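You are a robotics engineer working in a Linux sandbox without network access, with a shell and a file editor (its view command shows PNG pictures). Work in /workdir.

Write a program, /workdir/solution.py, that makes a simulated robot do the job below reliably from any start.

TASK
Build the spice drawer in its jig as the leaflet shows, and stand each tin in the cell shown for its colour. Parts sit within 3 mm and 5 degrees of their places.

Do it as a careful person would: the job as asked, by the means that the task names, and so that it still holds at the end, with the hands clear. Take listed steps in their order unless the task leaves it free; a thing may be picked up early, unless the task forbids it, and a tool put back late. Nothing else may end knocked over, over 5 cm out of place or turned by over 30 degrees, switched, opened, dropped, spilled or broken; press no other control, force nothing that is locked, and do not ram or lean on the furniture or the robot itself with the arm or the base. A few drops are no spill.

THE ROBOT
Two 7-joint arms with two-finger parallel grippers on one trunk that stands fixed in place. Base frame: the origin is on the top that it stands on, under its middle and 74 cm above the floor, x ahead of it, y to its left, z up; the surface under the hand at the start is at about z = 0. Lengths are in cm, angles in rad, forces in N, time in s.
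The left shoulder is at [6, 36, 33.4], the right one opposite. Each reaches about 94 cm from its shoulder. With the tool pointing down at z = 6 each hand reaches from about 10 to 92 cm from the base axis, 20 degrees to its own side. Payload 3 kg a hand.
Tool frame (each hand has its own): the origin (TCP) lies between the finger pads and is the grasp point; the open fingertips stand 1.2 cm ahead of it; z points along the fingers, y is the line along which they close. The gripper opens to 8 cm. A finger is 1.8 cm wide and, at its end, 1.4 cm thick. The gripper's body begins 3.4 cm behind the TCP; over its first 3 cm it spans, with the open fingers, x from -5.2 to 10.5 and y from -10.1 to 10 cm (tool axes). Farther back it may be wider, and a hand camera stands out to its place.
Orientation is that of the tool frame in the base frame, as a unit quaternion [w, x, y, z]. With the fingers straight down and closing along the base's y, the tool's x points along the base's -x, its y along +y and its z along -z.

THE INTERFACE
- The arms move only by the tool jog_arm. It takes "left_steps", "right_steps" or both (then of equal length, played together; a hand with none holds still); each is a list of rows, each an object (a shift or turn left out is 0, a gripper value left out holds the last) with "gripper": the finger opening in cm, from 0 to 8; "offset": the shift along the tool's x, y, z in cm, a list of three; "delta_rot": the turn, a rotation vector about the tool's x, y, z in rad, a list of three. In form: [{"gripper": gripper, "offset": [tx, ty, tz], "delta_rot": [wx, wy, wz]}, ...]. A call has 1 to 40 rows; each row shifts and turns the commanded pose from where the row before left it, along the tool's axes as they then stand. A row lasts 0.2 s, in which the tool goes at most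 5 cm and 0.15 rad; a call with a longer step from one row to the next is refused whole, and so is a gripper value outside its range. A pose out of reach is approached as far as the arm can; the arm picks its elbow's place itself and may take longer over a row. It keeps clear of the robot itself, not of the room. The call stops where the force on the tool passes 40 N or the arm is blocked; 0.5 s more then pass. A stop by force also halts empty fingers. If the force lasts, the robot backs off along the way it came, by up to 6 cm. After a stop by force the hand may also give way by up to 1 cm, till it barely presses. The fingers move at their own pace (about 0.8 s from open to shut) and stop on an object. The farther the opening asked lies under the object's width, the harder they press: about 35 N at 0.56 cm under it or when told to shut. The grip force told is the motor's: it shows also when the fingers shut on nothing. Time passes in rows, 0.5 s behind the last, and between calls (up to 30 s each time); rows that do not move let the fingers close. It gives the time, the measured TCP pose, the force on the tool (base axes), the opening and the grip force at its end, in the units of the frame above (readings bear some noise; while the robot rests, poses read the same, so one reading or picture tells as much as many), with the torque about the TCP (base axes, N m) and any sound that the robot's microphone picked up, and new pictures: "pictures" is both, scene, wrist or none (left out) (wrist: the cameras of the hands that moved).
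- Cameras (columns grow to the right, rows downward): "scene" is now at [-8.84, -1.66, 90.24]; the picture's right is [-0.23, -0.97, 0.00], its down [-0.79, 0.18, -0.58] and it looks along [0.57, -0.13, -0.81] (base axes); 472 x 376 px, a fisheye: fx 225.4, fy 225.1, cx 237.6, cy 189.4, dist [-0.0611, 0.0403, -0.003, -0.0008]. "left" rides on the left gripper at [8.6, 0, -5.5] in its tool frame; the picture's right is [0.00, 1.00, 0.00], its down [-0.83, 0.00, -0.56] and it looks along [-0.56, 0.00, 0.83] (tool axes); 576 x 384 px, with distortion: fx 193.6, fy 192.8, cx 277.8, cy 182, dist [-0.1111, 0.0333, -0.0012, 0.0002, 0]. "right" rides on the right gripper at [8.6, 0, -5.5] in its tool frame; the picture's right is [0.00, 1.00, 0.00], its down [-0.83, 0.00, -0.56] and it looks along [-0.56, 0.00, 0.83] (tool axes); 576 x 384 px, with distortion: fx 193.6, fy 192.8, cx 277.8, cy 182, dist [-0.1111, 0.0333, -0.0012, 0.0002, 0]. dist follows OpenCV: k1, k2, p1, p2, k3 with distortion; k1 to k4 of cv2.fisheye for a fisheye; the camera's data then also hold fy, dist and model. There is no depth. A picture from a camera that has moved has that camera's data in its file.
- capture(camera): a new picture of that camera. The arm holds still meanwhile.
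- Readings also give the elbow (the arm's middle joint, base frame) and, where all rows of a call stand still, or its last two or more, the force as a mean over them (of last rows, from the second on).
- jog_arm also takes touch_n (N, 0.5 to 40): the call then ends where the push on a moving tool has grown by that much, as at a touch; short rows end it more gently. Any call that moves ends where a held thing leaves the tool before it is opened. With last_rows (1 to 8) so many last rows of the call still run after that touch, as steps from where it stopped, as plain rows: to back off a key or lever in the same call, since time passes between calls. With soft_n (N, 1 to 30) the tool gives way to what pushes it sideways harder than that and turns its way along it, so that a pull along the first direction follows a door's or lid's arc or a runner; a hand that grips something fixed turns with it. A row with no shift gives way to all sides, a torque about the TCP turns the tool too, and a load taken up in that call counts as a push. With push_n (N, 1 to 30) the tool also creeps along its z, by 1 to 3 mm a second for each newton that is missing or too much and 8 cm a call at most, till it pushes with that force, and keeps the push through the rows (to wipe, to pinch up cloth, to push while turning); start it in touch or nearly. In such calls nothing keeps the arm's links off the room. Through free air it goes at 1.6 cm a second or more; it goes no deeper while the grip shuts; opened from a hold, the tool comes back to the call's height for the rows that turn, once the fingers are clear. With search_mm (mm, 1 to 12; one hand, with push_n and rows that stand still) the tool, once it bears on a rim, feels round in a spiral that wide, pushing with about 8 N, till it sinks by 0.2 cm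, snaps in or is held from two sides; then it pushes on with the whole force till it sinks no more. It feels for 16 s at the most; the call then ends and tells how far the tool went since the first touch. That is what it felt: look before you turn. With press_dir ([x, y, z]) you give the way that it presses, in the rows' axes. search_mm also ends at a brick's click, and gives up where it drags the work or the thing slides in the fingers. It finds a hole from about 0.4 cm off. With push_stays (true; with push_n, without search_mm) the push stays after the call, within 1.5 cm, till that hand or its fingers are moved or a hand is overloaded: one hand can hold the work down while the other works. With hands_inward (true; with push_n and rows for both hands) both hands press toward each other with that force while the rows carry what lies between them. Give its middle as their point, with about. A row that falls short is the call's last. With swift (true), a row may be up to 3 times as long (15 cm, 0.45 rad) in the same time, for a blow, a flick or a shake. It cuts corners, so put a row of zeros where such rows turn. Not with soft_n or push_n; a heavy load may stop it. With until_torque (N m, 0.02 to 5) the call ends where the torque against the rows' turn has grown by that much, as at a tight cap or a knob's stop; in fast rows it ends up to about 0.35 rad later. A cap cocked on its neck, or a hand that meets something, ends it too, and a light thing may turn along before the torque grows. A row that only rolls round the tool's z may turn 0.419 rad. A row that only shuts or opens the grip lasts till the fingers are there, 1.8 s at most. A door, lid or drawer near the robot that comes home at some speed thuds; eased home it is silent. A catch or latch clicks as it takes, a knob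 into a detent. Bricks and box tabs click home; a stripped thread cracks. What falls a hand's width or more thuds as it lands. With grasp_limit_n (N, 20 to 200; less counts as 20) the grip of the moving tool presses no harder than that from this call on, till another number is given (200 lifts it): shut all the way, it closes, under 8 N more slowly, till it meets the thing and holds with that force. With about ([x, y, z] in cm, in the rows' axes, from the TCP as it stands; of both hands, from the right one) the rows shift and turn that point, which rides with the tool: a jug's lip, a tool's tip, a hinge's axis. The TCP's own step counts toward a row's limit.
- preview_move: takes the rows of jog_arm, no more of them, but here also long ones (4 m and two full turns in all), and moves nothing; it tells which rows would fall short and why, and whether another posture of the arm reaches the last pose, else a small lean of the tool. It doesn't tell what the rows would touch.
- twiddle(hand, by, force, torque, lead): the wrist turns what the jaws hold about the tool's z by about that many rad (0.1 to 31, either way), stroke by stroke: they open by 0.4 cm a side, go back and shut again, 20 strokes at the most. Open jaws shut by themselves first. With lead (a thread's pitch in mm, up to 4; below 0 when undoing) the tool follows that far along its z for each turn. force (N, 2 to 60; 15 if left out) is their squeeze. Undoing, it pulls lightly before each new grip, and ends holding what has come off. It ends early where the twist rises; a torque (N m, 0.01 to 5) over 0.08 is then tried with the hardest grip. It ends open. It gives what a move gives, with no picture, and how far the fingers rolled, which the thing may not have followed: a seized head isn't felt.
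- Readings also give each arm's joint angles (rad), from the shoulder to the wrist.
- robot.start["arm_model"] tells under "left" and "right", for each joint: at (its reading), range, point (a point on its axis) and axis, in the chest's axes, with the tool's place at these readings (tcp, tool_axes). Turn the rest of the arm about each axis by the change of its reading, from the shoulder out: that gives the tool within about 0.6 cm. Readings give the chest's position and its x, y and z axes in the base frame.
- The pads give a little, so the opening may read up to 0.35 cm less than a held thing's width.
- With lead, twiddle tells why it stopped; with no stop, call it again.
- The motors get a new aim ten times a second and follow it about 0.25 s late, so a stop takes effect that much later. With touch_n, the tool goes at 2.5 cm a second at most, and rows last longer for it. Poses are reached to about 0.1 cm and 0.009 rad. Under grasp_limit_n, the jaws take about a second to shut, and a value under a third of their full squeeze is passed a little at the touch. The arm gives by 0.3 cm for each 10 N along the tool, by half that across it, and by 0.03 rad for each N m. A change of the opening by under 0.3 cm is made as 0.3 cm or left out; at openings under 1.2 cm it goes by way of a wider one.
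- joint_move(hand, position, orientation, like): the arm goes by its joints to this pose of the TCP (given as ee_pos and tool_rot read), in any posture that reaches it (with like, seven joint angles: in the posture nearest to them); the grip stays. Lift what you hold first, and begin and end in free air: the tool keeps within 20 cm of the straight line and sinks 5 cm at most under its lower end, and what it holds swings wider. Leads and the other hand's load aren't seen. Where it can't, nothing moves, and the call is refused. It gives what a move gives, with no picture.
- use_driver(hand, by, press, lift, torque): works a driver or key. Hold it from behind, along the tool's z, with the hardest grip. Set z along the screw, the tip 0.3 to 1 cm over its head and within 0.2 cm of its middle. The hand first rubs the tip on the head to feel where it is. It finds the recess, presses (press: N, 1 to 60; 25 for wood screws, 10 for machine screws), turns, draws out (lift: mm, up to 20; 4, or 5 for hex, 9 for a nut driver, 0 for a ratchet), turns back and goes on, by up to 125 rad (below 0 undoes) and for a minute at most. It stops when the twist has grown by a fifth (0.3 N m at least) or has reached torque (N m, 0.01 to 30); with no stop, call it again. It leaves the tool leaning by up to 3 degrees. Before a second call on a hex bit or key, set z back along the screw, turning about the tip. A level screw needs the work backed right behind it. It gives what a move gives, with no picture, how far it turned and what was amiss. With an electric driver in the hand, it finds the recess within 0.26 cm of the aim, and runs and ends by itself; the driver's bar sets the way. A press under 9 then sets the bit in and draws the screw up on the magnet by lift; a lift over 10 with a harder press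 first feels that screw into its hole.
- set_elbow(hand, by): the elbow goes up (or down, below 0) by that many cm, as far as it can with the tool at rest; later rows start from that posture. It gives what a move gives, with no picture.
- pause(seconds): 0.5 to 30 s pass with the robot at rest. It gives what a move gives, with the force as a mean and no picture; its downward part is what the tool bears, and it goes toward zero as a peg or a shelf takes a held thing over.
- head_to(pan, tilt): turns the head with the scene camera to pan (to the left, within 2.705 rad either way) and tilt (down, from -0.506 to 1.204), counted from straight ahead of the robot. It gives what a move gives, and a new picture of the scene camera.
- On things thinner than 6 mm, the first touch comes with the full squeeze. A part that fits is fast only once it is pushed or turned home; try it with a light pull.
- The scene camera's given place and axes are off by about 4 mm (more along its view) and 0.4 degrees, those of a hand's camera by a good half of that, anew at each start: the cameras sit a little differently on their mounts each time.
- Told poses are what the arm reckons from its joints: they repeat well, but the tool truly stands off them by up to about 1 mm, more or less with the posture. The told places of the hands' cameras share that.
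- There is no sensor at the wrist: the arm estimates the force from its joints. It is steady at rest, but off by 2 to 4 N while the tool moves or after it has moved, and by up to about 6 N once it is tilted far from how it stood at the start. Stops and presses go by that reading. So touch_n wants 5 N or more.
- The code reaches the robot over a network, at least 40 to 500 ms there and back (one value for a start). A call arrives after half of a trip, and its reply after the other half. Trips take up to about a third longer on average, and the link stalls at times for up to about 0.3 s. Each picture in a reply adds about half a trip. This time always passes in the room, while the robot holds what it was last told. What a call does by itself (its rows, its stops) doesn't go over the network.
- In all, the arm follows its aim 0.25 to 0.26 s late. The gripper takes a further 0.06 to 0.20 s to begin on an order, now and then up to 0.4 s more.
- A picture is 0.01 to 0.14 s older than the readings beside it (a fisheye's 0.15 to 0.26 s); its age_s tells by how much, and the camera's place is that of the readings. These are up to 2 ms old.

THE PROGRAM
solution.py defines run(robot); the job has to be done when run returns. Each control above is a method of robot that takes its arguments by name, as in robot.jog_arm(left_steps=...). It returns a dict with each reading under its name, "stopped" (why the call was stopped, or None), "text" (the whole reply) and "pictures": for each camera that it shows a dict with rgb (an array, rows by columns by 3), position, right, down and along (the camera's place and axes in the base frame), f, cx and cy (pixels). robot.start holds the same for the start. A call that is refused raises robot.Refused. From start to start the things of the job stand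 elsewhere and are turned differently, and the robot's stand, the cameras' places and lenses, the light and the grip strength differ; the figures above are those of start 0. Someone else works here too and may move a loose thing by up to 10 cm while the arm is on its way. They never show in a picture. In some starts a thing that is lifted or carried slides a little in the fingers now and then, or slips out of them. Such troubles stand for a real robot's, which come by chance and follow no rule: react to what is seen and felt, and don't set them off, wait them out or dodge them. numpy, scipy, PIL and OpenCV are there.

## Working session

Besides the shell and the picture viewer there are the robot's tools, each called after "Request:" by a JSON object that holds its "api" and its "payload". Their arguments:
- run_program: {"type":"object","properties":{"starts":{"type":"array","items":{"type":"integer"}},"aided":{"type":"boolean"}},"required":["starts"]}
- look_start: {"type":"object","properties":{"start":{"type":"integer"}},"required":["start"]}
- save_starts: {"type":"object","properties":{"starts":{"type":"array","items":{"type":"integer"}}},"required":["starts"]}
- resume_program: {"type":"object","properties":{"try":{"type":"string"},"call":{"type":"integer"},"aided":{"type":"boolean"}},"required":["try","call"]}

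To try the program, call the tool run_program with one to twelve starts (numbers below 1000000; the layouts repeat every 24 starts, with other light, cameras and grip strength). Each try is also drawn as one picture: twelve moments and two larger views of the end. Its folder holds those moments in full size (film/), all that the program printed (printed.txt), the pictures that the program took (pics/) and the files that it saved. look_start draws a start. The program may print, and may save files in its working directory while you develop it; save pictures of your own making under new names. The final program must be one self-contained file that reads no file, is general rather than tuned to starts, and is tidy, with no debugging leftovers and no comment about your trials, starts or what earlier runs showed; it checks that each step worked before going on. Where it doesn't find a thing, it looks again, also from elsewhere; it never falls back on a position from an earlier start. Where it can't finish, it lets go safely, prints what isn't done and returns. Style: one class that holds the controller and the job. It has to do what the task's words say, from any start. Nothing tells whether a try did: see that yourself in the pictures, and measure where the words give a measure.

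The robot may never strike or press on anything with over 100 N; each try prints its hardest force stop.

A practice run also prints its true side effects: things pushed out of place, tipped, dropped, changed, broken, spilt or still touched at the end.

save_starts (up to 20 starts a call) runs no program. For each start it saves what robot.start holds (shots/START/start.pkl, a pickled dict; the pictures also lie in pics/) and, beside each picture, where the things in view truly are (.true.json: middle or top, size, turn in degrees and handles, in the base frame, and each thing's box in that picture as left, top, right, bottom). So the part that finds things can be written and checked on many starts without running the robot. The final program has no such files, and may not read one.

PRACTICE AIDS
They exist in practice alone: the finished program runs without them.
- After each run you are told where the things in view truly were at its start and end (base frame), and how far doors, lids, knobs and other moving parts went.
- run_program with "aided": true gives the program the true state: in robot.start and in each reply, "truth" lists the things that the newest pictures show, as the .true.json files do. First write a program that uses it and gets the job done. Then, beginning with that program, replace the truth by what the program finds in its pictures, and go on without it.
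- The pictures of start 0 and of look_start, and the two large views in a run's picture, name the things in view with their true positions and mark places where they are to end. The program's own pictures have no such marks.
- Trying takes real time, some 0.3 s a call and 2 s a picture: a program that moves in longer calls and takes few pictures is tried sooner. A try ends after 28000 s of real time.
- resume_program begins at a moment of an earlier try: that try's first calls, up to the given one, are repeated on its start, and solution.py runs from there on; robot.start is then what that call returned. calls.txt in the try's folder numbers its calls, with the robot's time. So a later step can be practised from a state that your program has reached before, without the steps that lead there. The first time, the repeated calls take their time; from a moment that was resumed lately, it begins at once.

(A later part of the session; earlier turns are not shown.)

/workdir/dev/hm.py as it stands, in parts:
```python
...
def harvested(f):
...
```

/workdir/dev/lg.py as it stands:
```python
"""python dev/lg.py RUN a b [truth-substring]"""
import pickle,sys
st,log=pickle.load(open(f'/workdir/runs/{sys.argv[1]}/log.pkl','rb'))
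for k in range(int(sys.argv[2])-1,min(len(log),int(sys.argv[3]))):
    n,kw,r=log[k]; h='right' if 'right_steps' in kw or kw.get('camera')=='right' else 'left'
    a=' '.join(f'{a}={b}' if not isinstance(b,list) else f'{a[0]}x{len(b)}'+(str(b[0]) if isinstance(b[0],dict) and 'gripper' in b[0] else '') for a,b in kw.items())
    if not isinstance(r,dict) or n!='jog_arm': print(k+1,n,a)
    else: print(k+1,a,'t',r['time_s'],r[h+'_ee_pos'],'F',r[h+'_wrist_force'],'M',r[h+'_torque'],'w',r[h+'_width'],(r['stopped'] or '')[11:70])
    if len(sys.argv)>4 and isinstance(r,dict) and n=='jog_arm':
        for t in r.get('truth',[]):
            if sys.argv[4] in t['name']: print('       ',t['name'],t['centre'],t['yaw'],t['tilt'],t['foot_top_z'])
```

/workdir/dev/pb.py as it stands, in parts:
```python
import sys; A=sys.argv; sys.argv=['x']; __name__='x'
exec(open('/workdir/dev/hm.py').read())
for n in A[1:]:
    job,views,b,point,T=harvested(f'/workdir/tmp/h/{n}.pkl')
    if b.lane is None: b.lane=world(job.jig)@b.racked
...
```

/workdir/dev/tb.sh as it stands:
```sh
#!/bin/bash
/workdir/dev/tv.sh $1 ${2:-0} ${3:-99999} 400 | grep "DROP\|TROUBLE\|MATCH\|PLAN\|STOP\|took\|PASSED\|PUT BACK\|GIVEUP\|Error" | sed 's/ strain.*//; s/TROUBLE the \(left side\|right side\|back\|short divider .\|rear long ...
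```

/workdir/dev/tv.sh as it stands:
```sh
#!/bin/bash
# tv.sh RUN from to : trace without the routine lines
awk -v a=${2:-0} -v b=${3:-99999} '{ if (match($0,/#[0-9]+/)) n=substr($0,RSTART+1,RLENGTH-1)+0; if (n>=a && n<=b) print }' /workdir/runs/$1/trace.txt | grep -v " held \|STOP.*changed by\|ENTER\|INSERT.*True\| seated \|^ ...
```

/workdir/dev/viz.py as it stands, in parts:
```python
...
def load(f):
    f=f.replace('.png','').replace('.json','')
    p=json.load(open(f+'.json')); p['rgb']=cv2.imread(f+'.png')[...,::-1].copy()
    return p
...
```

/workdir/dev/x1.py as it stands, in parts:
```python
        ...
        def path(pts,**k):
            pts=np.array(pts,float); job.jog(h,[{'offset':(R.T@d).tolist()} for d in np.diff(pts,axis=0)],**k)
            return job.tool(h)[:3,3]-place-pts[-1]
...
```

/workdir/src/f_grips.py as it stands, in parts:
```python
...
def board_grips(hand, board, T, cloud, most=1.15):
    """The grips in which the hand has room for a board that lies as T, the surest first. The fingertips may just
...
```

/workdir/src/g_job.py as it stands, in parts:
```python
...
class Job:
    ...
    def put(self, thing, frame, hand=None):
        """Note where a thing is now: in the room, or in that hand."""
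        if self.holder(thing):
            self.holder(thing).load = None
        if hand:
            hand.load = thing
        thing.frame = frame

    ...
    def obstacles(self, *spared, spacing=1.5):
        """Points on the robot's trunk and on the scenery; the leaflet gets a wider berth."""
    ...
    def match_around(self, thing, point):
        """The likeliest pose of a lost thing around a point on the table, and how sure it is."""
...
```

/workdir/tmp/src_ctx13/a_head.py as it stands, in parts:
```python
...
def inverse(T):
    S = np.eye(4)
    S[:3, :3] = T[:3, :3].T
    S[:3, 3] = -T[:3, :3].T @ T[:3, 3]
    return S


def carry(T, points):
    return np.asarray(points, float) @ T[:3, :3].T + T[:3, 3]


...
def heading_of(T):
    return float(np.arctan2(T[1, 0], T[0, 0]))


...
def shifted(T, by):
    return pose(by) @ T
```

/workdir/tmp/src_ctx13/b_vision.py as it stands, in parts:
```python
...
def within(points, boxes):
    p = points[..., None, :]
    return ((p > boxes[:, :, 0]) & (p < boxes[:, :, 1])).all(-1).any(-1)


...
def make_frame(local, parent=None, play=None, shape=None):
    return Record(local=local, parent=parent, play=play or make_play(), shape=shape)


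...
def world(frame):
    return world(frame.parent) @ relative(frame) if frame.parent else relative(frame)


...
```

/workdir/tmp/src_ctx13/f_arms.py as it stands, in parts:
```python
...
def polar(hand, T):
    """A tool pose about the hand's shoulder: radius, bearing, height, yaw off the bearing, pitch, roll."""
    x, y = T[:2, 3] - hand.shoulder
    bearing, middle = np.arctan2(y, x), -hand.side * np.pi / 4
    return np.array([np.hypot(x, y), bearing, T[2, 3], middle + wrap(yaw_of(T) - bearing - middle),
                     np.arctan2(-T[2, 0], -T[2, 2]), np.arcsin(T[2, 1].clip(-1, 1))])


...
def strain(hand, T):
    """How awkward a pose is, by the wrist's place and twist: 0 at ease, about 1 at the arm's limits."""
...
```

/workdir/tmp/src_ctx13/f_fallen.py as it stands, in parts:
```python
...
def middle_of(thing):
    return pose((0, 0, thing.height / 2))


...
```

Request:
{"api": "run_program", "payload": {"starts": [93,96,101,102,103,89], "aided": true}}

```text
start 93: the program ran to its end; ended at 375 s after 143 calls; force stops 0; side effects: none; picture: runs/052_start93/film.png
truly, at the start (base frame, cm): drawer side middle [37.1, 28.5, 3.2], turned 0.0 degrees; drawer side middle [37.1, 32.2, 3.2], turned 0.0 degrees; drawer back middle [37.5, 35.9, 3.2], turned 0.0 degrees; long divider middle [37.5, 39.6, 2.4], turned 0.0 degrees; long divider middle [37.5, 43.3, 2.4], turned 0.0 degrees; short divider middle [29.0, 47.0, 2.4], turned 0.0 degrees; short divider middle [29.0, 50.7, 2.4], turned 0.0 degrees; short divider middle [45.9, 47.0, 2.4], turned 0.0 degrees; short divider middle [45.9, 50.7, 2.4], turned 0.0 degrees; paprika tin middle [21.0, -34.3, 3.5], turned -82.0 degrees; sage tin middle [49.3, -25.8, 3.5],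 turned -26.0 degrees; turmeric tin middle [14.9, -2.9, 3.5], turned -167.0 degrees; pepper tin middle [34.2, -29.4, 3.5], turned 30.0 degrees; mace tin middle [39.6, -21.3, 3.5], turned -121.0 degrees; juniper tin middle [58.2, -28.0, 3.5], turned -109.0 degrees; salt tin middle [30.2, -15.0, 3.5], turned -162.0 degrees
truly, at the end (base frame, cm): drawer side middle [37.2, 29.9, 3.5], turned 0.0 degrees; drawer side middle [37.1, 32.5, 3.2], turned 0.0 degrees; drawer back middle [37.5, 35.9, 3.2], turned 0.0 degrees; long divider middle [37.5, 39.6, 2.4], turned 0.0 degrees; long divider middle [37.5, 43.3, 2.4], turned 0.0 degrees; short divider middle [29.0, 47.0, 2.4], turned 0.0 degrees; short divider middle [29.0, 50.7, 2.4], turned 0.0 degrees; short divider middle [45.9, 47.0, 2.4], turned 0.0 degrees; short divider middle [45.9, 50.7, 2.4], turned 0.0 degrees; paprika tin middle [21.0, -34.3, 3.5], turned -82.0 degrees; sage tin middle [49.3, -25.8, 3.5], turned -26.0 degrees; turmeric tin middle [14.9, -2.9, 3.5], turned -167.0 degrees; pepper tin middle [34.2, -29.4, 3.5], turned 30.0 degrees; mace tin middle [39.6, -21.3, 3.5], turned -121.0 degrees; juniper tin middle [58.2, -28.0, 3.5], turned -109.0 degrees; salt tin middle [30.2, -15.0, 3.5], turned -162.0 degrees
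END|0|0|cpu 622||7 troubles|GIVEUP left side

start 96: the program ran to its end; ended at 457 s after 210 calls; force stops 5, the hardest at 40 N; side effects: none; picture: runs/052_start96/film.png
truly, at the start (base frame, cm): drawer side middle [37.1, 38.5, 3.2], turned 0.0 degrees; drawer side middle [37.1, 42.2, 3.2], turned 0.0 degrees; drawer back middle [37.5, 45.9, 3.2], turned 0.0 degrees; long divider middle [37.5, 49.6, 2.4], turned 0.0 degrees; long divider middle [37.5, 53.3, 2.4], turned 0.0 degrees; short divider middle [29.0, 57.0, 2.4], turned 0.0 degrees; short divider middle [29.0, 60.7, 2.4], turned 0.0 degrees; short divider middle [45.9, 57.0, 2.4], turned 0.0 degrees; short divider middle [45.9, 60.7, 2.4], turned 0.0 degrees; paprika tin middle [32.3, -7.1, 3.5], turned -70.0 degrees; sage tin middle [9.0, -9.4, 3.5], turned 18.0 degrees; turmeric tin middle [13.5, 5.2, 3.5], turned 130.0 degrees; pepper tin middle [22.1, -30.0, 3.5], turned -4.0 degrees; mace tin middle [36.5, -25.0, 3.5], turned 91.0 degrees; juniper tin middle [37.3, -18.2, 3.5], turned 11.0 degrees; salt tin middle [16.0, 21.6, 3.5], turned 71.0 degrees
truly, at the end (base frame, cm): drawer side middle [34.8, 13.8, 3.4], turned -70.0 degrees; drawer side middle [37.1, 42.1, 3.2], turned 0.0 degrees; drawer back middle [37.5, 45.9, 3.2], turned 0.0 degrees; long divider middle [37.5, 49.6, 2.4], turned 0.0 degrees; long divider middle [37.5, 53.3, 2.4], turned 0.0 degrees; short divider middle [29.0, 57.0, 2.4], turned 0.0 degrees; short divider middle [29.0, 60.7, 2.4], turned 0.0 degrees; short divider middle [45.9, 57.0, 2.4], turned 0.0 degrees; short divider middle [45.9, 60.7, 2.4], turned 0.0 degrees; paprika tin middle [32.3, -7.1, 3.5], turned -70.0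 degrees; sage tin middle [9.0, -9.4, 3.5], turned 18.0 degrees; turmeric tin middle [13.5, 5.2, 3.5], turned 130.0 degrees; pepper tin middle [22.1, -30.0, 3.5], turned -4.0 degrees; mace tin middle [36.5, -25.0, 3.5], turned 91.0 degrees; juniper tin middle [37.3, -18.2, 3.5], turned 11.0 degrees; salt tin middle [16.0, 21.6, 3.5], turned 71.0 degrees
END|0|0|cpu 148||8 troubles|GIVEUP left side

start 101: the program ran to its end; ended at 935 s after 460 calls; force stops 0; side effects: none; picture: runs/052_start101/film.png
truly, at the start (base frame, cm): drawer side middle [37.1, 23.5, 3.2], turned 0.0 degrees; drawer side middle [37.1, 27.2, 3.2], turned 0.0 degrees; drawer back middle [37.5, 30.9, 3.2], turned 0.0 degrees; long divider middle [37.5, 34.6, 2.4], turned 0.0 degrees; long divider middle [37.5, 38.3, 2.4], turned 0.0 degrees; short divider middle [29.0, 42.0, 2.4], turned 0.0 degrees; short divider middle [29.0, 45.7, 2.4], turned 0.0 degrees; short divider middle [45.9, 42.0, 2.4], turned 0.0 degrees; short divider middle [45.9, 45.7, 2.4], turned 0.0 degrees; paprika tin middle [24.6, -23.5, 3.5], turned 174.0 degrees; sage tin middle [50.2, -25.2, 3.5], turned -146.0 degrees; pepper tin middle [7.1, -12.6, 3.5], turned -89.0 degrees; mace tin middle [25.2, -36.3, 3.5], turned -158.0 degrees; juniper tin middle [40.1, -43.1, 3.5], turned 139.0 degrees; salt tin middle [38.9, -19.9, 3.5], turned -80.0 degrees; cloves tin middle [18.1, -9.6, 3.5], turned 18.0 degrees
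truly, at the end (base frame, cm): drawer side middle [39.7, 17.3, 3.4], turned 0.0 degrees; drawer side middle [39.5, -13.3, 3.4], turned 0.0 degrees; drawer back middle [47.6, 1.9, 3.4], turned -90.0 degrees; long divider middle [37.6, 34.6, 2.4], turned 0.0 degrees; long divider middle [37.5, 38.5, 2.4], turned 0.0 degrees; short divider middle [29.0, 42.0, 2.4], turned 0.0 degrees; short divider middle [29.0, 45.7, 2.4], turned 0.0 degrees; short divider middle [45.9, 42.0, 2.4], turned 0.0 degrees; short divider middle [45.9, 45.7, 2.4], turned 0.0 degrees; paprika tin middle [24.6, -23.5, 3.5], turned 174.0 degrees; sage tin middle [50.2, -25.2, 3.5], turned -146.0 degrees; turmeric tin middle [18.3, -37.5, 3.5], turned -5.0 degrees; pepper tin middle [7.1, -12.6, 3.5], turned -89.0 degrees; mace tin middle [25.2, -36.3, 3.5], turned -158.0 degrees; juniper tin middle [40.1, -43.1, 3.5], turned 139.0 degrees; salt tin middle [38.9, -19.9, 3.5], turned -80.0 degrees
END|3|0|cpu 339||9 troubles|GIVEUP rear long divider

start 102: the program ran to its end; ended at 1484 s after 802 calls; force stops 2, the hardest at 40 N; side effects: none; picture: runs/052_start102/film.png
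truly, at the start (base frame, cm): drawer side middle [37.1, 18.5, 3.2], turned 0.0 degrees; drawer side middle [37.1, 22.2, 3.2], turned 0.0 degrees; drawer back middle [37.5, 25.9, 3.2], turned 0.0 degrees; long divider middle [37.5, 29.6, 2.4], turned 0.0 degrees; long divider middle [37.5, 33.3, 2.4], turned 0.0 degrees; short divider middle [29.0, 37.0, 2.4], turned 0.0 degrees; short divider middle [29.0, 40.7, 2.4], turned 0.0 degrees; short divider middle [45.9, 37.0, 2.4], turned 0.0 degrees; short divider middle [45.9, 40.7, 2.4], turned 0.0 degrees; paprika tin middle [37.5, -55.6, 3.5], turned 14.0 degrees; sage tin middle [48.4, -52.8, 3.5], turned 61.0 degrees; turmeric tin middle [9.8, -10.8, 3.5], turned 91.0 degrees; pepper tin middle [41.3, -32.2, 3.5], turned -156.0 degrees; juniper tin middle [20.7, -30.0, 3.5], turned -160.0 degrees; salt tin middle [29.1, -25.1, 3.5], turned -96.0 degrees; cloves tin middle [49.3, -33.8, 3.5], turned -171.0 degrees
truly, at the end (base frame, cm): drawer side middle [39.6, 12.3, 3.4], turned 0.0 degrees; drawer side middle [39.5, -18.3, 3.4], turned 0.0 degrees; drawer back middle [47.5, -3.1, 3.4], turned -90.0 degrees; long divider middle [41.2, -3.1, 2.6], turned -90.0 degrees; long divider middle [35.2, -3.1, 2.6], turned -90.0 degrees; short divider middle [40.6, -0.1, 2.6], turned 0.0 degrees; short divider middle [40.6, 5.9, 2.6], turned 0.0 degrees; short divider middle [40.6, -12.1, 2.6], turned 0.0 degrees; short divider middle [40.6, -6.1, 2.6], turned 0.0 degrees; paprika tin middle [37.5, -55.6, 3.5], turned 14.0 degrees; sage tin middle [48.4, -52.8, 3.5], turned 61.0 degrees; turmeric tin middle [9.8, -10.8, 3.5], turned 91.0 degrees; pepper tin middle [41.3, -32.2, 3.5], turned -156.0 degrees;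 mace tin middle [22.1, -47.5, 3.5], turned 97.0 degrees; juniper tin middle [20.7, -30.0, 3.5], turned -160.0 degrees; salt tin middle [29.1, -25.1, 3.5], turned -96.0 degrees
END|9|0|cpu 262||9 troubles

start 103: the program ran to its end; ended at 1383 s after 529 calls; force stops 0; side effects: none; picture: runs/052_start103/film.png
truly, at the start (base frame, cm): drawer side middle [37.1, 48.5, 3.2], turned 0.0 degrees; drawer side middle [37.1, 52.2, 3.2], turned 0.0 degrees; drawer back middle [37.5, 55.9, 3.2], turned 0.0 degrees; long divider middle [37.5, 59.6, 2.4], turned 0.0 degrees; long divider middle [37.5, 63.3, 2.4], turned 0.0 degrees; short divider middle [29.0, 67.0, 2.4], turned 0.0 degrees; short divider middle [29.0, 70.7, 2.4], turned 0.0 degrees; short divider middle [45.9, 67.0, 2.4], turned 0.0 degrees; short divider middle [45.9, 70.7, 2.4], turned 0.0 degrees; paprika tin middle [5.3, 13.3, 3.5], turned 154.0 degrees; sage tin middle [15.9, 20.1, 3.5], turned -121.0 degrees; turmeric tin middle [40.0, 3.4, 3.5], turned -106.0 degrees; pepper tin middle [30.7, -3.4, 3.5], turned -117.0 degrees; mace tin middle [39.3, -9.5, 3.5], turned -112.0 degrees; juniper tin middle [46.9, -22.3, 3.5], turned -55.0 degrees; salt tin middle [25.1, -21.3, 3.5], turned 122.0 degrees
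truly, at the end (base frame, cm): drawer side middle [39.4, 42.3, 3.4], turned 0.0 degrees; drawer side middle [37.6, 53.7, 3.3], turned 0.0 degrees; drawer back middle [37.5, 56.2, 3.3], turned 0.0 degrees; long divider middle [37.5, 59.6, 2.4], turned 0.0 degrees; long divider middle [37.5, 63.3, 2.4], turned 0.0 degrees; short divider middle [29.0, 67.0, 2.4], turned 0.0 degrees; short divider middle [29.0, 70.7, 2.4], turned 0.0 degrees; short divider middle [45.9, 67.0, 2.4], turned 0.0 degrees; short divider middle [45.9, 70.7, 2.4], turned 0.0 degrees; paprika tin middle [5.3, 13.3, 3.5], turned 154.0 degrees; sage tin middle [15.9, 20.1, 3.5], turned -121.0 degrees; turmeric tin middle [40.0, 3.4, 3.5], turned -106.0 degrees; pepper tin middle [30.7, -3.4, 3.5], turned -117.0 degrees; mace tin middle [39.3, -9.5, 3.5], turned -112.0 degrees; juniper tin middle [46.9, -22.3, 3.5], turned -55.0 degrees; salt tin middle [25.1, -21.3, 3.5], turned 122.0 degrees
END|1|0|cpu 1222||8 troubles|GIVEUP right side

start 89: the program ran to its end; ended at 1546 s after 827 calls; force stops 5, the hardest at 51 N; side effects: none; picture: runs/052_start89/film.png
truly, at the start (base frame, cm): drawer side middle [32.1, 18.5, 3.2], turned 0.0 degrees; drawer side middle [32.1, 22.2, 3.2], turned 0.0 degrees; drawer back middle [32.5, 25.9, 3.2], turned 0.0 degrees; long divider middle [32.5, 29.6, 2.4], turned 0.0 degrees; long divider middle [32.5, 33.3, 2.4], turned 0.0 degrees; short divider middle [24.0, 37.0, 2.4], turned 0.0 degrees; short divider middle [24.0, 40.7, 2.4], turned 0.0 degrees; short divider middle [40.9, 37.0, 2.4], turned 0.0 degrees; short divider middle [40.9, 40.7, 2.4], turned 0.0 degrees; paprika tin middle [0.3, -11.2, 3.5], turned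 -141.0 degrees; turmeric tin middle [11.3, -20.9, 3.5], turned -67.0 degrees; pepper tin middle [22.7, -28.5, 3.5], turned 65.0 degrees; mace tin middle [36.5, -28.6, 3.5], turned 117.0 degrees; juniper tin middle [52.1, -39.7, 3.5], turned -80.0 degrees; salt tin middle [40.3, -40.9, 3.5], turned 142.0 degrees; cloves tin middle [12.6, 9.2, 3.5], turned 151.0 degrees
truly, at the end (base frame, cm): drawer side middle [34.5, 12.3, 3.4], turned 0.0 degrees; drawer side middle [34.5, -18.3, 3.4], turned 0.0 degrees; drawer back middle [42.5, -3.1, 3.4], turned -90.0 degrees; long divider middle [36.1, -3.1, 2.6], turned -90.0 degrees; long divider middle [30.1, -3.1, 2.6], turned -90.0 degrees; short divider middle [35.6, 0.0, 2.6], turned 0.0 degrees; short divider middle [35.5, 6.0, 2.6], turned 0.0 degrees; short divider middle [35.6, -12.0, 2.6], turned 0.0 degrees; short divider middle [35.6, -6.0, 2.6], turned 0.0 degrees; paprika tin middle [0.3, -11.2, 3.5], turned -141.0 degrees; sage tin middle [22.8, -46.7, 3.5], turned 21.0 degrees; turmeric tin middle [11.3, -20.9, 3.5], turned -67.0 degrees; pepper tin middle [22.7, -28.5, 3.5], turned 65.0 degrees; mace tin middle [36.5, -28.6, 3.5], turned 117.0 degrees; juniper tin middle [52.1, -39.7, 3.5], turned -80.0 degrees; salt tin middle [40.3, -40.9, 3.5], turned 142.0 degrees
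END|9|0|cpu 348||10 troubles
```

```bash
cd /workdir; for n in 93 96 103; do echo == $n; dev/tb.sh 052_start$n | tail -26; done; echo == 101; dev/tb.sh 052_start101 | tail -24; for n in 102 89; do echo == $n; dev/tb.sh 052_start$n | grep -A1 -B1 "STOP\|drawn" ; done
```

```text
== 93
#63 ! has slipped out of the fingers
#76 M 0.65 [37.18 29.89 3.4] y-0 t44 T[37.2 29.9 3.5] y0.0 t44
#76 ! lies where no hand can take it
#89 M 0.59 [37.17 29.88 3.39] y-0 t44 T[37.2 29.9 3.5] y0.0 t44
#89 ! lies where no hand can take it
#102 M 0.65 [37.19 29.87 3.41] y0 t44 T[37.2 29.9 3.5] y0.0 t44
#102 ! lies where no hand can take it
#115 M 0.62 [37.17 29.89 3.39] y0 t44 T[37.2 29.9 3.5] y0.0 t44
#115 ! lies where no hand can take it
#128 M 0.62 [37.18 29.88 3.4] y0 t44 T[37.2 29.9 3.5] y0.0 t44
#128 ! lies where no hand can take it
#141 M 0.64 [37.18 29.89 3.4] y0 t44 T[37.2 29.9 3.5] y0.0 t44
#141 ! lies where no hand can take it
#141 GIVEUP left side
== 96
#76 DROP left side [1.18 0.55 -3.14]
#78 ! has slipped out of the fingers
#91 M 0.67 [39.25 36.84 2.4] y0 t59 T[39.4 36.8 2.4] y-1.0 t58
#94 P [30.87 0.09 5.35 -0.44 0. 0.] open 0.0
 #99 STOP stopped in row 1 (left hand): the force on the tool passed its limit at 40 N (the readings are 
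#99 ! has been drawn aside
#112 M 0.72 [39.73 36.69 2.34] y1 t57 T[39.8 36.7 2.3] y0.0 t57
#115 P [31.37 0.01 3.21 -0.01 -0.3 0.28] open 6.5
 #118 STOP stopped in row 1 (left hand): the force on the tool passed its limit at 40 N (the readings are
#120 ! is not between the fingers
#133 M 0.69 [39.92 36.7 2.28] y0 t46 T[40.0 36.7 2.3] y0.0 t45
#136 P [34.02 0.06 4.62 -0.06 -0. 0.11] open 3.6
 #139 STOP stopped in row 1 (left hand): the force on the tool passed its limit at 40 N (the readings are
#141 ! is not between the fingers
#154 M 0.72 [39.97 36.69 2.34] y1 t59 T[40.1 36.7 2.3] y0.0 t59
#157 P [34.01 0.01 3.2 -0.02 -0.31 0.23] open 6.5
 #160 took left w 5.14 [-0. -0.92 2.6 31.13 -206. -206.]
 #161 STOP stopped in row 4 (left hand): the force on the tool passed its limit at 40 N (the readings are
 #163 STOP stopped in row 2 (left hand): the force on the tool passed its limit at 40 N (the readings are
#163 TROUBLE the left arm was stopped on its way
#174 TROUBLE the right hand does not get hold of the left side
#188 TROUBLE the right hand does not get hold of the left side
#201 TROUBLE the right hand does not get hold of the left side
#206 GIVEUP left side
== 103
#285 ! lies where no hand can take it
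#298 M 0.53 [37.17 53.25 3.76] y-0 t60 T[37.6 53.7 3.3] y0.0 t133
#311 M 0.53 [36.86 53.33 3.64] y-2 t57 T[37.6 53.7 3.3] y0.0 t133
#324 M 0.52 [37.3 53.31 3.73] y0 t58 T[37.6 53.7 3.3] y0.0 t133
#337 M 0.55 [37.51 53.23 3.86] y1 t33 T[37.6 53.7 3.3] y0.0 t133
#350 M 0.54 [37.15 53.3 3.76] y-0 t58 T[37.6 53.7 3.3] y0.0 t133
#363 M 0.53 [37.57 53.34 3.47] y-0 t55 T[37.6 53.7 3.3] y0.0 t133
#376 M 0.50 [37.15 53.3 3.73] y0 t58 T[37.6 53.7 3.3] y0.0 t133
#389 M 0.49 [36.87 53.01 3.91] y-1 t66 T[37.6 53.7 3.3] y0.0 t133
#402 M 0.56 [37.16 53.29 3.74] y0 t59 T[37.6 53.7 3.3] y0.0 t133
#402 ! lies where no hand can take it
#415 M 0.56 [37.07 53.25 3.76] y0 t59 T[37.6 53.7 3.3] y0.0 t133
#415 ! lies where no hand can take it
#428 M 0.56 [37.07 53.26 3.75] y-0 t59 T[37.6 53.7 3.3] y0.0 t133
#428 ! lies where no hand can take it
#441 M 0.57 [37.1 53.25 3.77] y-0 t60 T[37.6 53.7 3.3] y0.0 t133
#441 ! lies where no hand can take it
#454 M 0.47 [38.83 57.1 3.11] y180 t170 T[37.5 56.2 3.3] y0.0 t10
#467 M 0.48 [37.61 53.39 3.62] y2 t55 T[37.6 53.7 3.3] y0.0 t133
#480 M 0.48 [36.89 53.3 3.37] y-5 t57 T[37.6 53.7 3.3] y0.0 t133
#493 M 0.54 [37.23 53.31 3.72] y1 t58 T[37.6 53.7 3.3] y0.0 t133
#506 M 0.57 [37.61 53.31 3.8] y4 t52 T[37.6 53.7 3.3] y0.0 t133
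#519 M 0.54 [37.13 53.32 3.79] y0 t58 T[37.6 53.7 3.3] y0.0 t133
#522 P [33.19 0.61 7.34 -2. -0.35 0.] open 0.0
#527 ! has been drawn aside
#527 GIVEUP right side
== 101
#289 TROUBLE the rear long has slipped out of the fingers
#302 M 0.76 [36.61 36.11 2.14] y81 t90 Tdi [36.6 36.2 2.1] y0.0 t90
#305 P [30.63 0.01 3.64 -1.41 0. 0.] open 0.0
#310 TROUBLE the rear long has been drawn aside
#323 M 0.86 [36.63 35.85 2.16] y172 t92 Tdi [36.7 35.9 2.1] y0.0 t90
#326 P [30.65 0.01 3.65 -0.88 0. 0.] open 0.0
#331 TROUBLE the rear long has been drawn aside
#344 M 0.84 [36.7 35.91 2.2] y167 t92 Tdi [36.7 36.0 2.1] y1.0 t90
#347 P [30.72 0.01 3.69 -1.23 0. 0.] open 0.0
#352 TROUBLE the rear long has been drawn aside
#365 M 0.83 [36.68 35.81 2.17] y160 t91 Tdi [36.7 35.9 2.1] y0.0 t90
#368 P [30.7 0. 3.66 -0. 0. 0.] open 0.0
#373 TROUBLE the rear long has been drawn aside
#386 M 0.75 [36.65 33.95 2.28] y180 t94 Tdi [36.7 34.1 2.1] y0.0 t90
#389 P [30.73 -0.06 3.64 0.06 -0.3 -0.06] open 4.3
#394 TROUBLE the rear long is not between the fingers
#407 M 0.73 [36.68 32.31 2.19] y164 t91 Tdi [36.7 32.4 2.1] y-2.0 t90
#410 P [30.92 -0.12 3.17 0.08 -0. -0.01] open 5.0
 #413 took left w 3.47 [0.01 -0.94 1.8 0. 222.14 222.14]
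 #426 PASSED right 0.59 Tdi [33.0 18.1 28.8] y-71.0 t0
 #436 took left w 0.51 [0.03 0. 2.99 0. 314.16 0.]
 #438 PASSED left [33.1 18.06 28.83] pitch -0.5 Tdi [33.1 18.1 28.8] y-71.0 t1
 #446 PUT BACK [37.61 34.49 0.64] Tdi [37.6 34.6 2.4] y0.0 t0
#458 GIVEUP rear long
== 102
#607 TROUBLE the left hand finds no way
 #618 STOP stopped in row 5 (left hand): the force on the tool passed its limit at 40 N (the readings are
#620 TROUBLE the short 3 sticks in its lane
--
#696 P [30.08 0.14 2.45 -0.13 0. -0.29] open 5.7
 #699 STOP stopped in row 1 (left hand): the force on the tool passed its limit at 40 N (the readings are
#701 TROUBLE the short 4 is not between the fingers
== 89
 #110 PUT BACK [33.11 18.56 0.6] T[33.2 18.4 3.2] y0.0 t0
 #138 STOP stopped in row 7 (left hand): the force on the tool passed its limit at 40 N (the readings are
#160 DROP right side [0.51 0.69 -3.38]
--
#282 P [30.95 -0.21 5.53 0.22 -0.31 -0.15] open 3.8
 #285 STOP stopped in row 1 (left hand): the force on the tool passed its limit at 51 N (the readings are
#287 ! is not between the fingers
--
#303 P [29.82 -0.23 5.5 0.23 -0.3 -0.01] open 4.3
 #306 STOP stopped in row 1 (left hand): the force on the tool passed its limit at 40 N (the readings are
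 #306 took left w 1.48 [0.21 0. 6.25 -0. -284.16 -0.]
--
#347 P [30.97 -0.21 5.57 0.21 -0.31 -0.3] open 3.4
 #350 STOP stopped in row 1 (left hand): the force on the tool passed its limit at 40 N (the readings are
#352 ! is not between the fingers
--
#368 P [31.56 -0.28 4.28 0.29 -0.3 0.26] open 7.2
 #372 STOP stopped in row 1 (left hand): the force on the tool passed its limit at 40 N (the readings are
#373 ! is not between the fingers
```

```bash
cd /workdir && export OMP_NUM_THREADS=1 OPENBLAS_NUM_THREADS=1; (timeout 150 python dev/harvest.py 052_start93 & timeout 300 python dev/harvest.py 052_start96; wait); ls tmp/h | grep ^052; python dev/lg.py 052_start96 94 99 | cut -c1-200; python dev/lg.py 052_start96 116 120 | cut -c1-200;  python dev/lg.py 052_start96 157 174 | cut -c1-200; python dev/lg.py 052_start101 305 310 | cut -c1-200; python dev/lg.py 052_start101 368 373 | cut -c1-200
```

```text
052_start93_76.pkl
052_start93_89.pkl
052_start96_112.pkl
052_start96_133.pkl
052_start96_154.pkl
052_start96_91.pkl
94 lx10 t 170.9 [36.71, 38.69, 10.36] F [-0.5, 1.5, -0.2] M [-0.45, -0.15, 0.15] w 0.0 
95 lx8 touch_n=10 t 173.2 [36.72, 38.69, 6.87] F [2.2, 1.3, -0.8] M [-0.27, 0.13, 0.21] w 0.0 
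96 lx24 touch_n=8 t 177.7 [36.79, 38.71, 5.37] F [1.6, 1.3, 1.4] M [-0.19, 0.1, 0.21] w 0.0 row 19 (left hand): the force on the tool changed by as muc
97 lx1 t 178.6 [36.79, 38.7, 5.37] F [0.6, 4.3, 6.0] M [-0.17, 0.16, 0.19] w 0.0 
98 lx8 touch_n=15 t 180.4 [37.73, 38.66, 5.33] F [-1.7, 6.3, 6.2] M [-0.14, 0.01, 0.03] w 0.0 row 5 (left hand): the force on the tool changed by as much
99 lx6 t 181.1 [37.72, 38.65, 5.29] F [-2.4, 1.5, 1.9] M [-0.45, -0.08, 0.15] w 0.03 row 1 (left hand): the force on the tool passed its limit a
116 lx6 touch_n=10 t 229.2 [37.35, 35.78, 5.41] F [1.9, -1.0, 0.1] M [-0.07, 0.0, 0.4] w 6.44 
117 lx5 touch_n=10 t 231.2 [37.37, 36.38, 3.43] F [1.2, 1.4, 0.1] M [-0.43, 0.03, 0.39] w 6.44 row 5 (left hand): the force on the tool changed by as much
118 lx1{'gripper': 0.0} t 232.5 [37.4, 36.93, 4.07] F [1.4, 1.9, 2.9] M [-0.19, -0.08, 0.27] w 3.64 row 1 (left hand): the force on the tool passed its limit a
119 lx1{'gripper': 6.44} t 233.6 [37.36, 36.94, 4.07] F [1.1, -0.5, 1.3] M [-0.11, -0.04, 0.34] w 6.4 
120 lx6 t 235.5 [37.34, 35.0, 7.95] F [0.7, -0.7, -1.7] M [0.01, 0.21, 0.14] w 6.4 
157 lx8 t 337.3 [39.95, 35.35, 7.98] F [0.0, -0.3, -1.6] M [-0.31, 0.04, 0.34] w 6.51 
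158 lx6 touch_n=10 t 339.2 [39.99, 35.96, 5.48] F [1.0, 0.0, 0.8] M [-0.31, -0.15, 0.34] w 6.51 
159 lx5 touch_n=10 t 340.9 [39.99, 36.47, 3.23] F [2.9, -1.3, 3.2] M [-0.15, -0.07, 0.32] w 6.51 
160 lx1{'gripper': 0.0} t 342.7 [39.97, 36.51, 3.24] F [2.4, -0.9, 2.0] M [-0.15, -0.07, 0.31] w 5.14 
161 lx11 t 344.1 [40.08, 36.9, 4.85] F [-4.2, 6.3, 23.8] M [-0.56, -0.2, -0.06] w 2.48 row 4 (left hand): the force on the tool passed its limit a
162 preview_move lx15
163 lx23 t 345.2 [40.26, 36.27, 5.36] F [0.7, -10.8, 0.5] M [-0.75, -0.02, 0.11] w 1.36 row 2 (left hand): the force on the tool passed its limit a
164 preview_move lx15
165 lx23 t 350.7 [34.6, 13.5, 29.52] F [-0.2, 0.0, -0.9] M [-0.19, -0.03, 0.18] w 1.08 
166 lx1 t 351.6 [34.61, 13.52, 29.96] F [-0.3, 0.9, -3.1] M [-0.09, -0.04, 0.1] w 1.08 
167 rx1{'gripper': 5.28} t 352.9 [30.1, -62.01, 34.99] F [1.4, -0.7, -0.4] M [0.1, 0.12, 0.0] w 5.28 
168 preview_move rx25
169 rx25 t 358.9 [39.77, -1.58, 28.99] F [-4.2, 0.4, -2.8] M [0.38, -0.03, -0.3] w 5.28 
170 rx12 t 362.0 [39.86, -1.64, 29.01] F [-3.4, 0.5, -1.9] M [0.33, 0.04, -0.13] w 5.28 
171 rx7 touch_n=10 t 364.1 [38.71, 1.15, 29.04] F [-4.7, -1.0, -3.8] M [0.61, 0.0, -0.4] w 5.28 
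172 rx9 touch_n=10 t 366.0 [38.31, 2.72, 28.99] F [-2.5, -0.5, -1.6] M [0.27, 0.02, -0.18] w 5.28 row 6 (right hand): the force on the tool changed by as muc
173 rx1{'gripper': 5.28} t 366.9 [38.3, 2.72, 29.1] F [-3.3, 0.2, -1.9] M [0.3, 0.04, -0.25] w 5.28 
174 rx5 t 368.6 [39.82, -1.7, 28.86] F [-4.3, -0.5, -3.5] M [0.35, 0.09, -0.28] w 5.28 
305 lx16 t 570.5 [36.68, 36.38, 8.68] F [-0.7, -0.3, -0.8] M [0.0, 0.03, -0.09] w 0.0 
306 lx8 touch_n=10 t 572.7 [36.62, 36.42, 5.08] F [-0.1, -1.0, -0.2] M [0.17, 0.06, 0.14] w 0.0 
307 lx23 touch_n=8 t 577.0 [36.59, 36.5, 3.66] F [-0.4, -0.4, -0.6] M [0.03, 0.05, 0.07] w 0.0 row 18 (left hand): the force on the tool changed by as muc
308 lx1 t 577.7 [36.59, 36.49, 3.64] F [-1.9, -1.1, 6.5] M [-0.02, 0.22, 0.01] w 0.0 
309 lx12 touch_n=15 t 579.1 [36.65, 36.12, 3.63] F [-0.4, -0.1, 3.4] M [0.13, 0.26, -0.16] w 0.0 row 4 (left hand): the force on the tool changed by as much
310 lx6 t 580.9 [36.64, 36.08, 8.42] F [0.3, -0.6, -1.4] M [0.07, 0.32, -0.17] w 0.0 
368 lx9 t 738.0 [36.64, 36.11, 8.7] F [0.0, -0.7, -0.4] M [0.08, -0.03, -0.02] w 0.0 
369 lx8 touch_n=10 t 740.2 [36.72, 36.08, 5.08] F [0.2, 0.0, 0.8] M [0.12, 0.35, -0.03] w 0.0 
370 lx23 touch_n=8 t 744.4 [36.7, 36.13, 3.65] F [0.4, -0.6, -0.7] M [0.17, 0.15, -0.12] w 0.0 row 18 (left hand): the force on the tool changed by as muc
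371 lx1 t 745.2 [36.71, 36.12, 3.62] F [-1.4, -1.2, 6.2] M [0.27, 0.27, -0.01] w 0.0 
372 lx8 touch_n=15 t 747.4 [36.69, 34.16, 3.62] F [-2.3, 7.1, 7.9] M [0.1, 0.22, -0.08] w 0.0 
373 lx6 t 749.1 [36.72, 33.88, 8.42] F [-1.1, -0.3, -1.8] M [0.08, -0.09, 0.04] w 0.0 
```

```bash
cd /workdir && export OMP_NUM_THREADS=1 OPENBLAS_NUM_THREADS=1; cat > dev/pc.py <<'E'
import sys; A=sys.argv; sys.argv=['x']; __name__='x'
exec(open('/workdir/dev/hm.py').read())
for n in A[1:]:
    job,views,board,point,T=harvested(f'/workdir/tmp/h/{n}.pkl'); c=f'/workdir/tmp/P_{n}.npy'
    if board.lane is None: board.lane=world(job.jig)@board.racked
    if not os.path.exists(c): np.save(c,job.match_around(board,point)[0])
    T=np.load(c); job.put(board,make_frame(T,shape=board.shape)); cloud=job.obstacles(board,spacing=0.7); hand=job.left
    print(n,(inverse(world(job.jig))@T@middle_of(board)).round(2)[:3])
    clashes=lambda by: within(carry(inverse(shifted(T, by+(0,0,.25))), cloud), board.shape.blocks + (0.15, -0.15)).sum()
    for length, k in product((3.5,6.5,10.5), (0,2)):
        bearing=heading_of(T)+k*np.pi/2; way = np.array([np.cos(bearing), np.sin(bearing), 0]); by=length*way
        g=next(board_grips(hand, board, shifted(T, 0.85 * by), cloud),None)
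        print(length,way.round(1),'clash',[clashes(by*p) for p in (0,.3,.6,1)],'home %.1f'%(np.linalg.norm(T[:3,3]+by-carry(world(job.jig),(9,0,0)))-np.linalg.norm(T[:3,3]-carry(world(job.jig),(9,0,0)))),g and (polar(hand,g.pose).round(2),round(strain(hand,g.pose),2),round(g.opening,1)))
E
python dev/pc.py 052_start93_76
```

```text
052_start93_76 [[ 1.    0.   -0.    7.21]
 [ 0.    0.72  0.7  23.  ]
 [ 0.   -0.7   0.72  3.4 ]]
3.5 [ 1. -0.  0.] clash [np.int64(52), np.int64(51), np.int64(48), np.int64(46)] home -0.0 None
3.5 [-1.  0.  0.] clash [np.int64(52), np.int64(51), np.int64(48), np.int64(44)] home 0.6 None
6.5 [ 1. -0.  0.] clash [np.int64(52), np.int64(47), np.int64(44), np.int64(38)] home 0.4 (array([44.17, -0.11,  5.35,  0.1 ,  0.  , -0.17]), np.float64(0.03), np.float64(3.7))
6.5 [-1.  0.  0.] clash [np.int64(52), np.int64(51), np.int64(45), np.int64(39)] home 1.5 (array([19.04, -0.24,  5.55,  0.24, -0.3 , -0.17]), np.float64(1.04), np.float64(3.7))
10.5 [ 1. -0.  0.] clash [np.int64(52), np.int64(46), np.int64(38), np.int64(34)] home 1.6 (array([48.75, -0.1 ,  5.09,  0.1 , -0.3 , -0.47]), np.float64(0.03), np.float64(3.2))
10.5 [-1.  0.  0.] clash [np.int64(52), np.int64(47), np.int64(37), np.int64(25)] home 3.2 (array([19.23, -0.24,  5.55,  0.24, -0.3 , -0.17]), np.float64(1.02), np.float64(3.7))
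```

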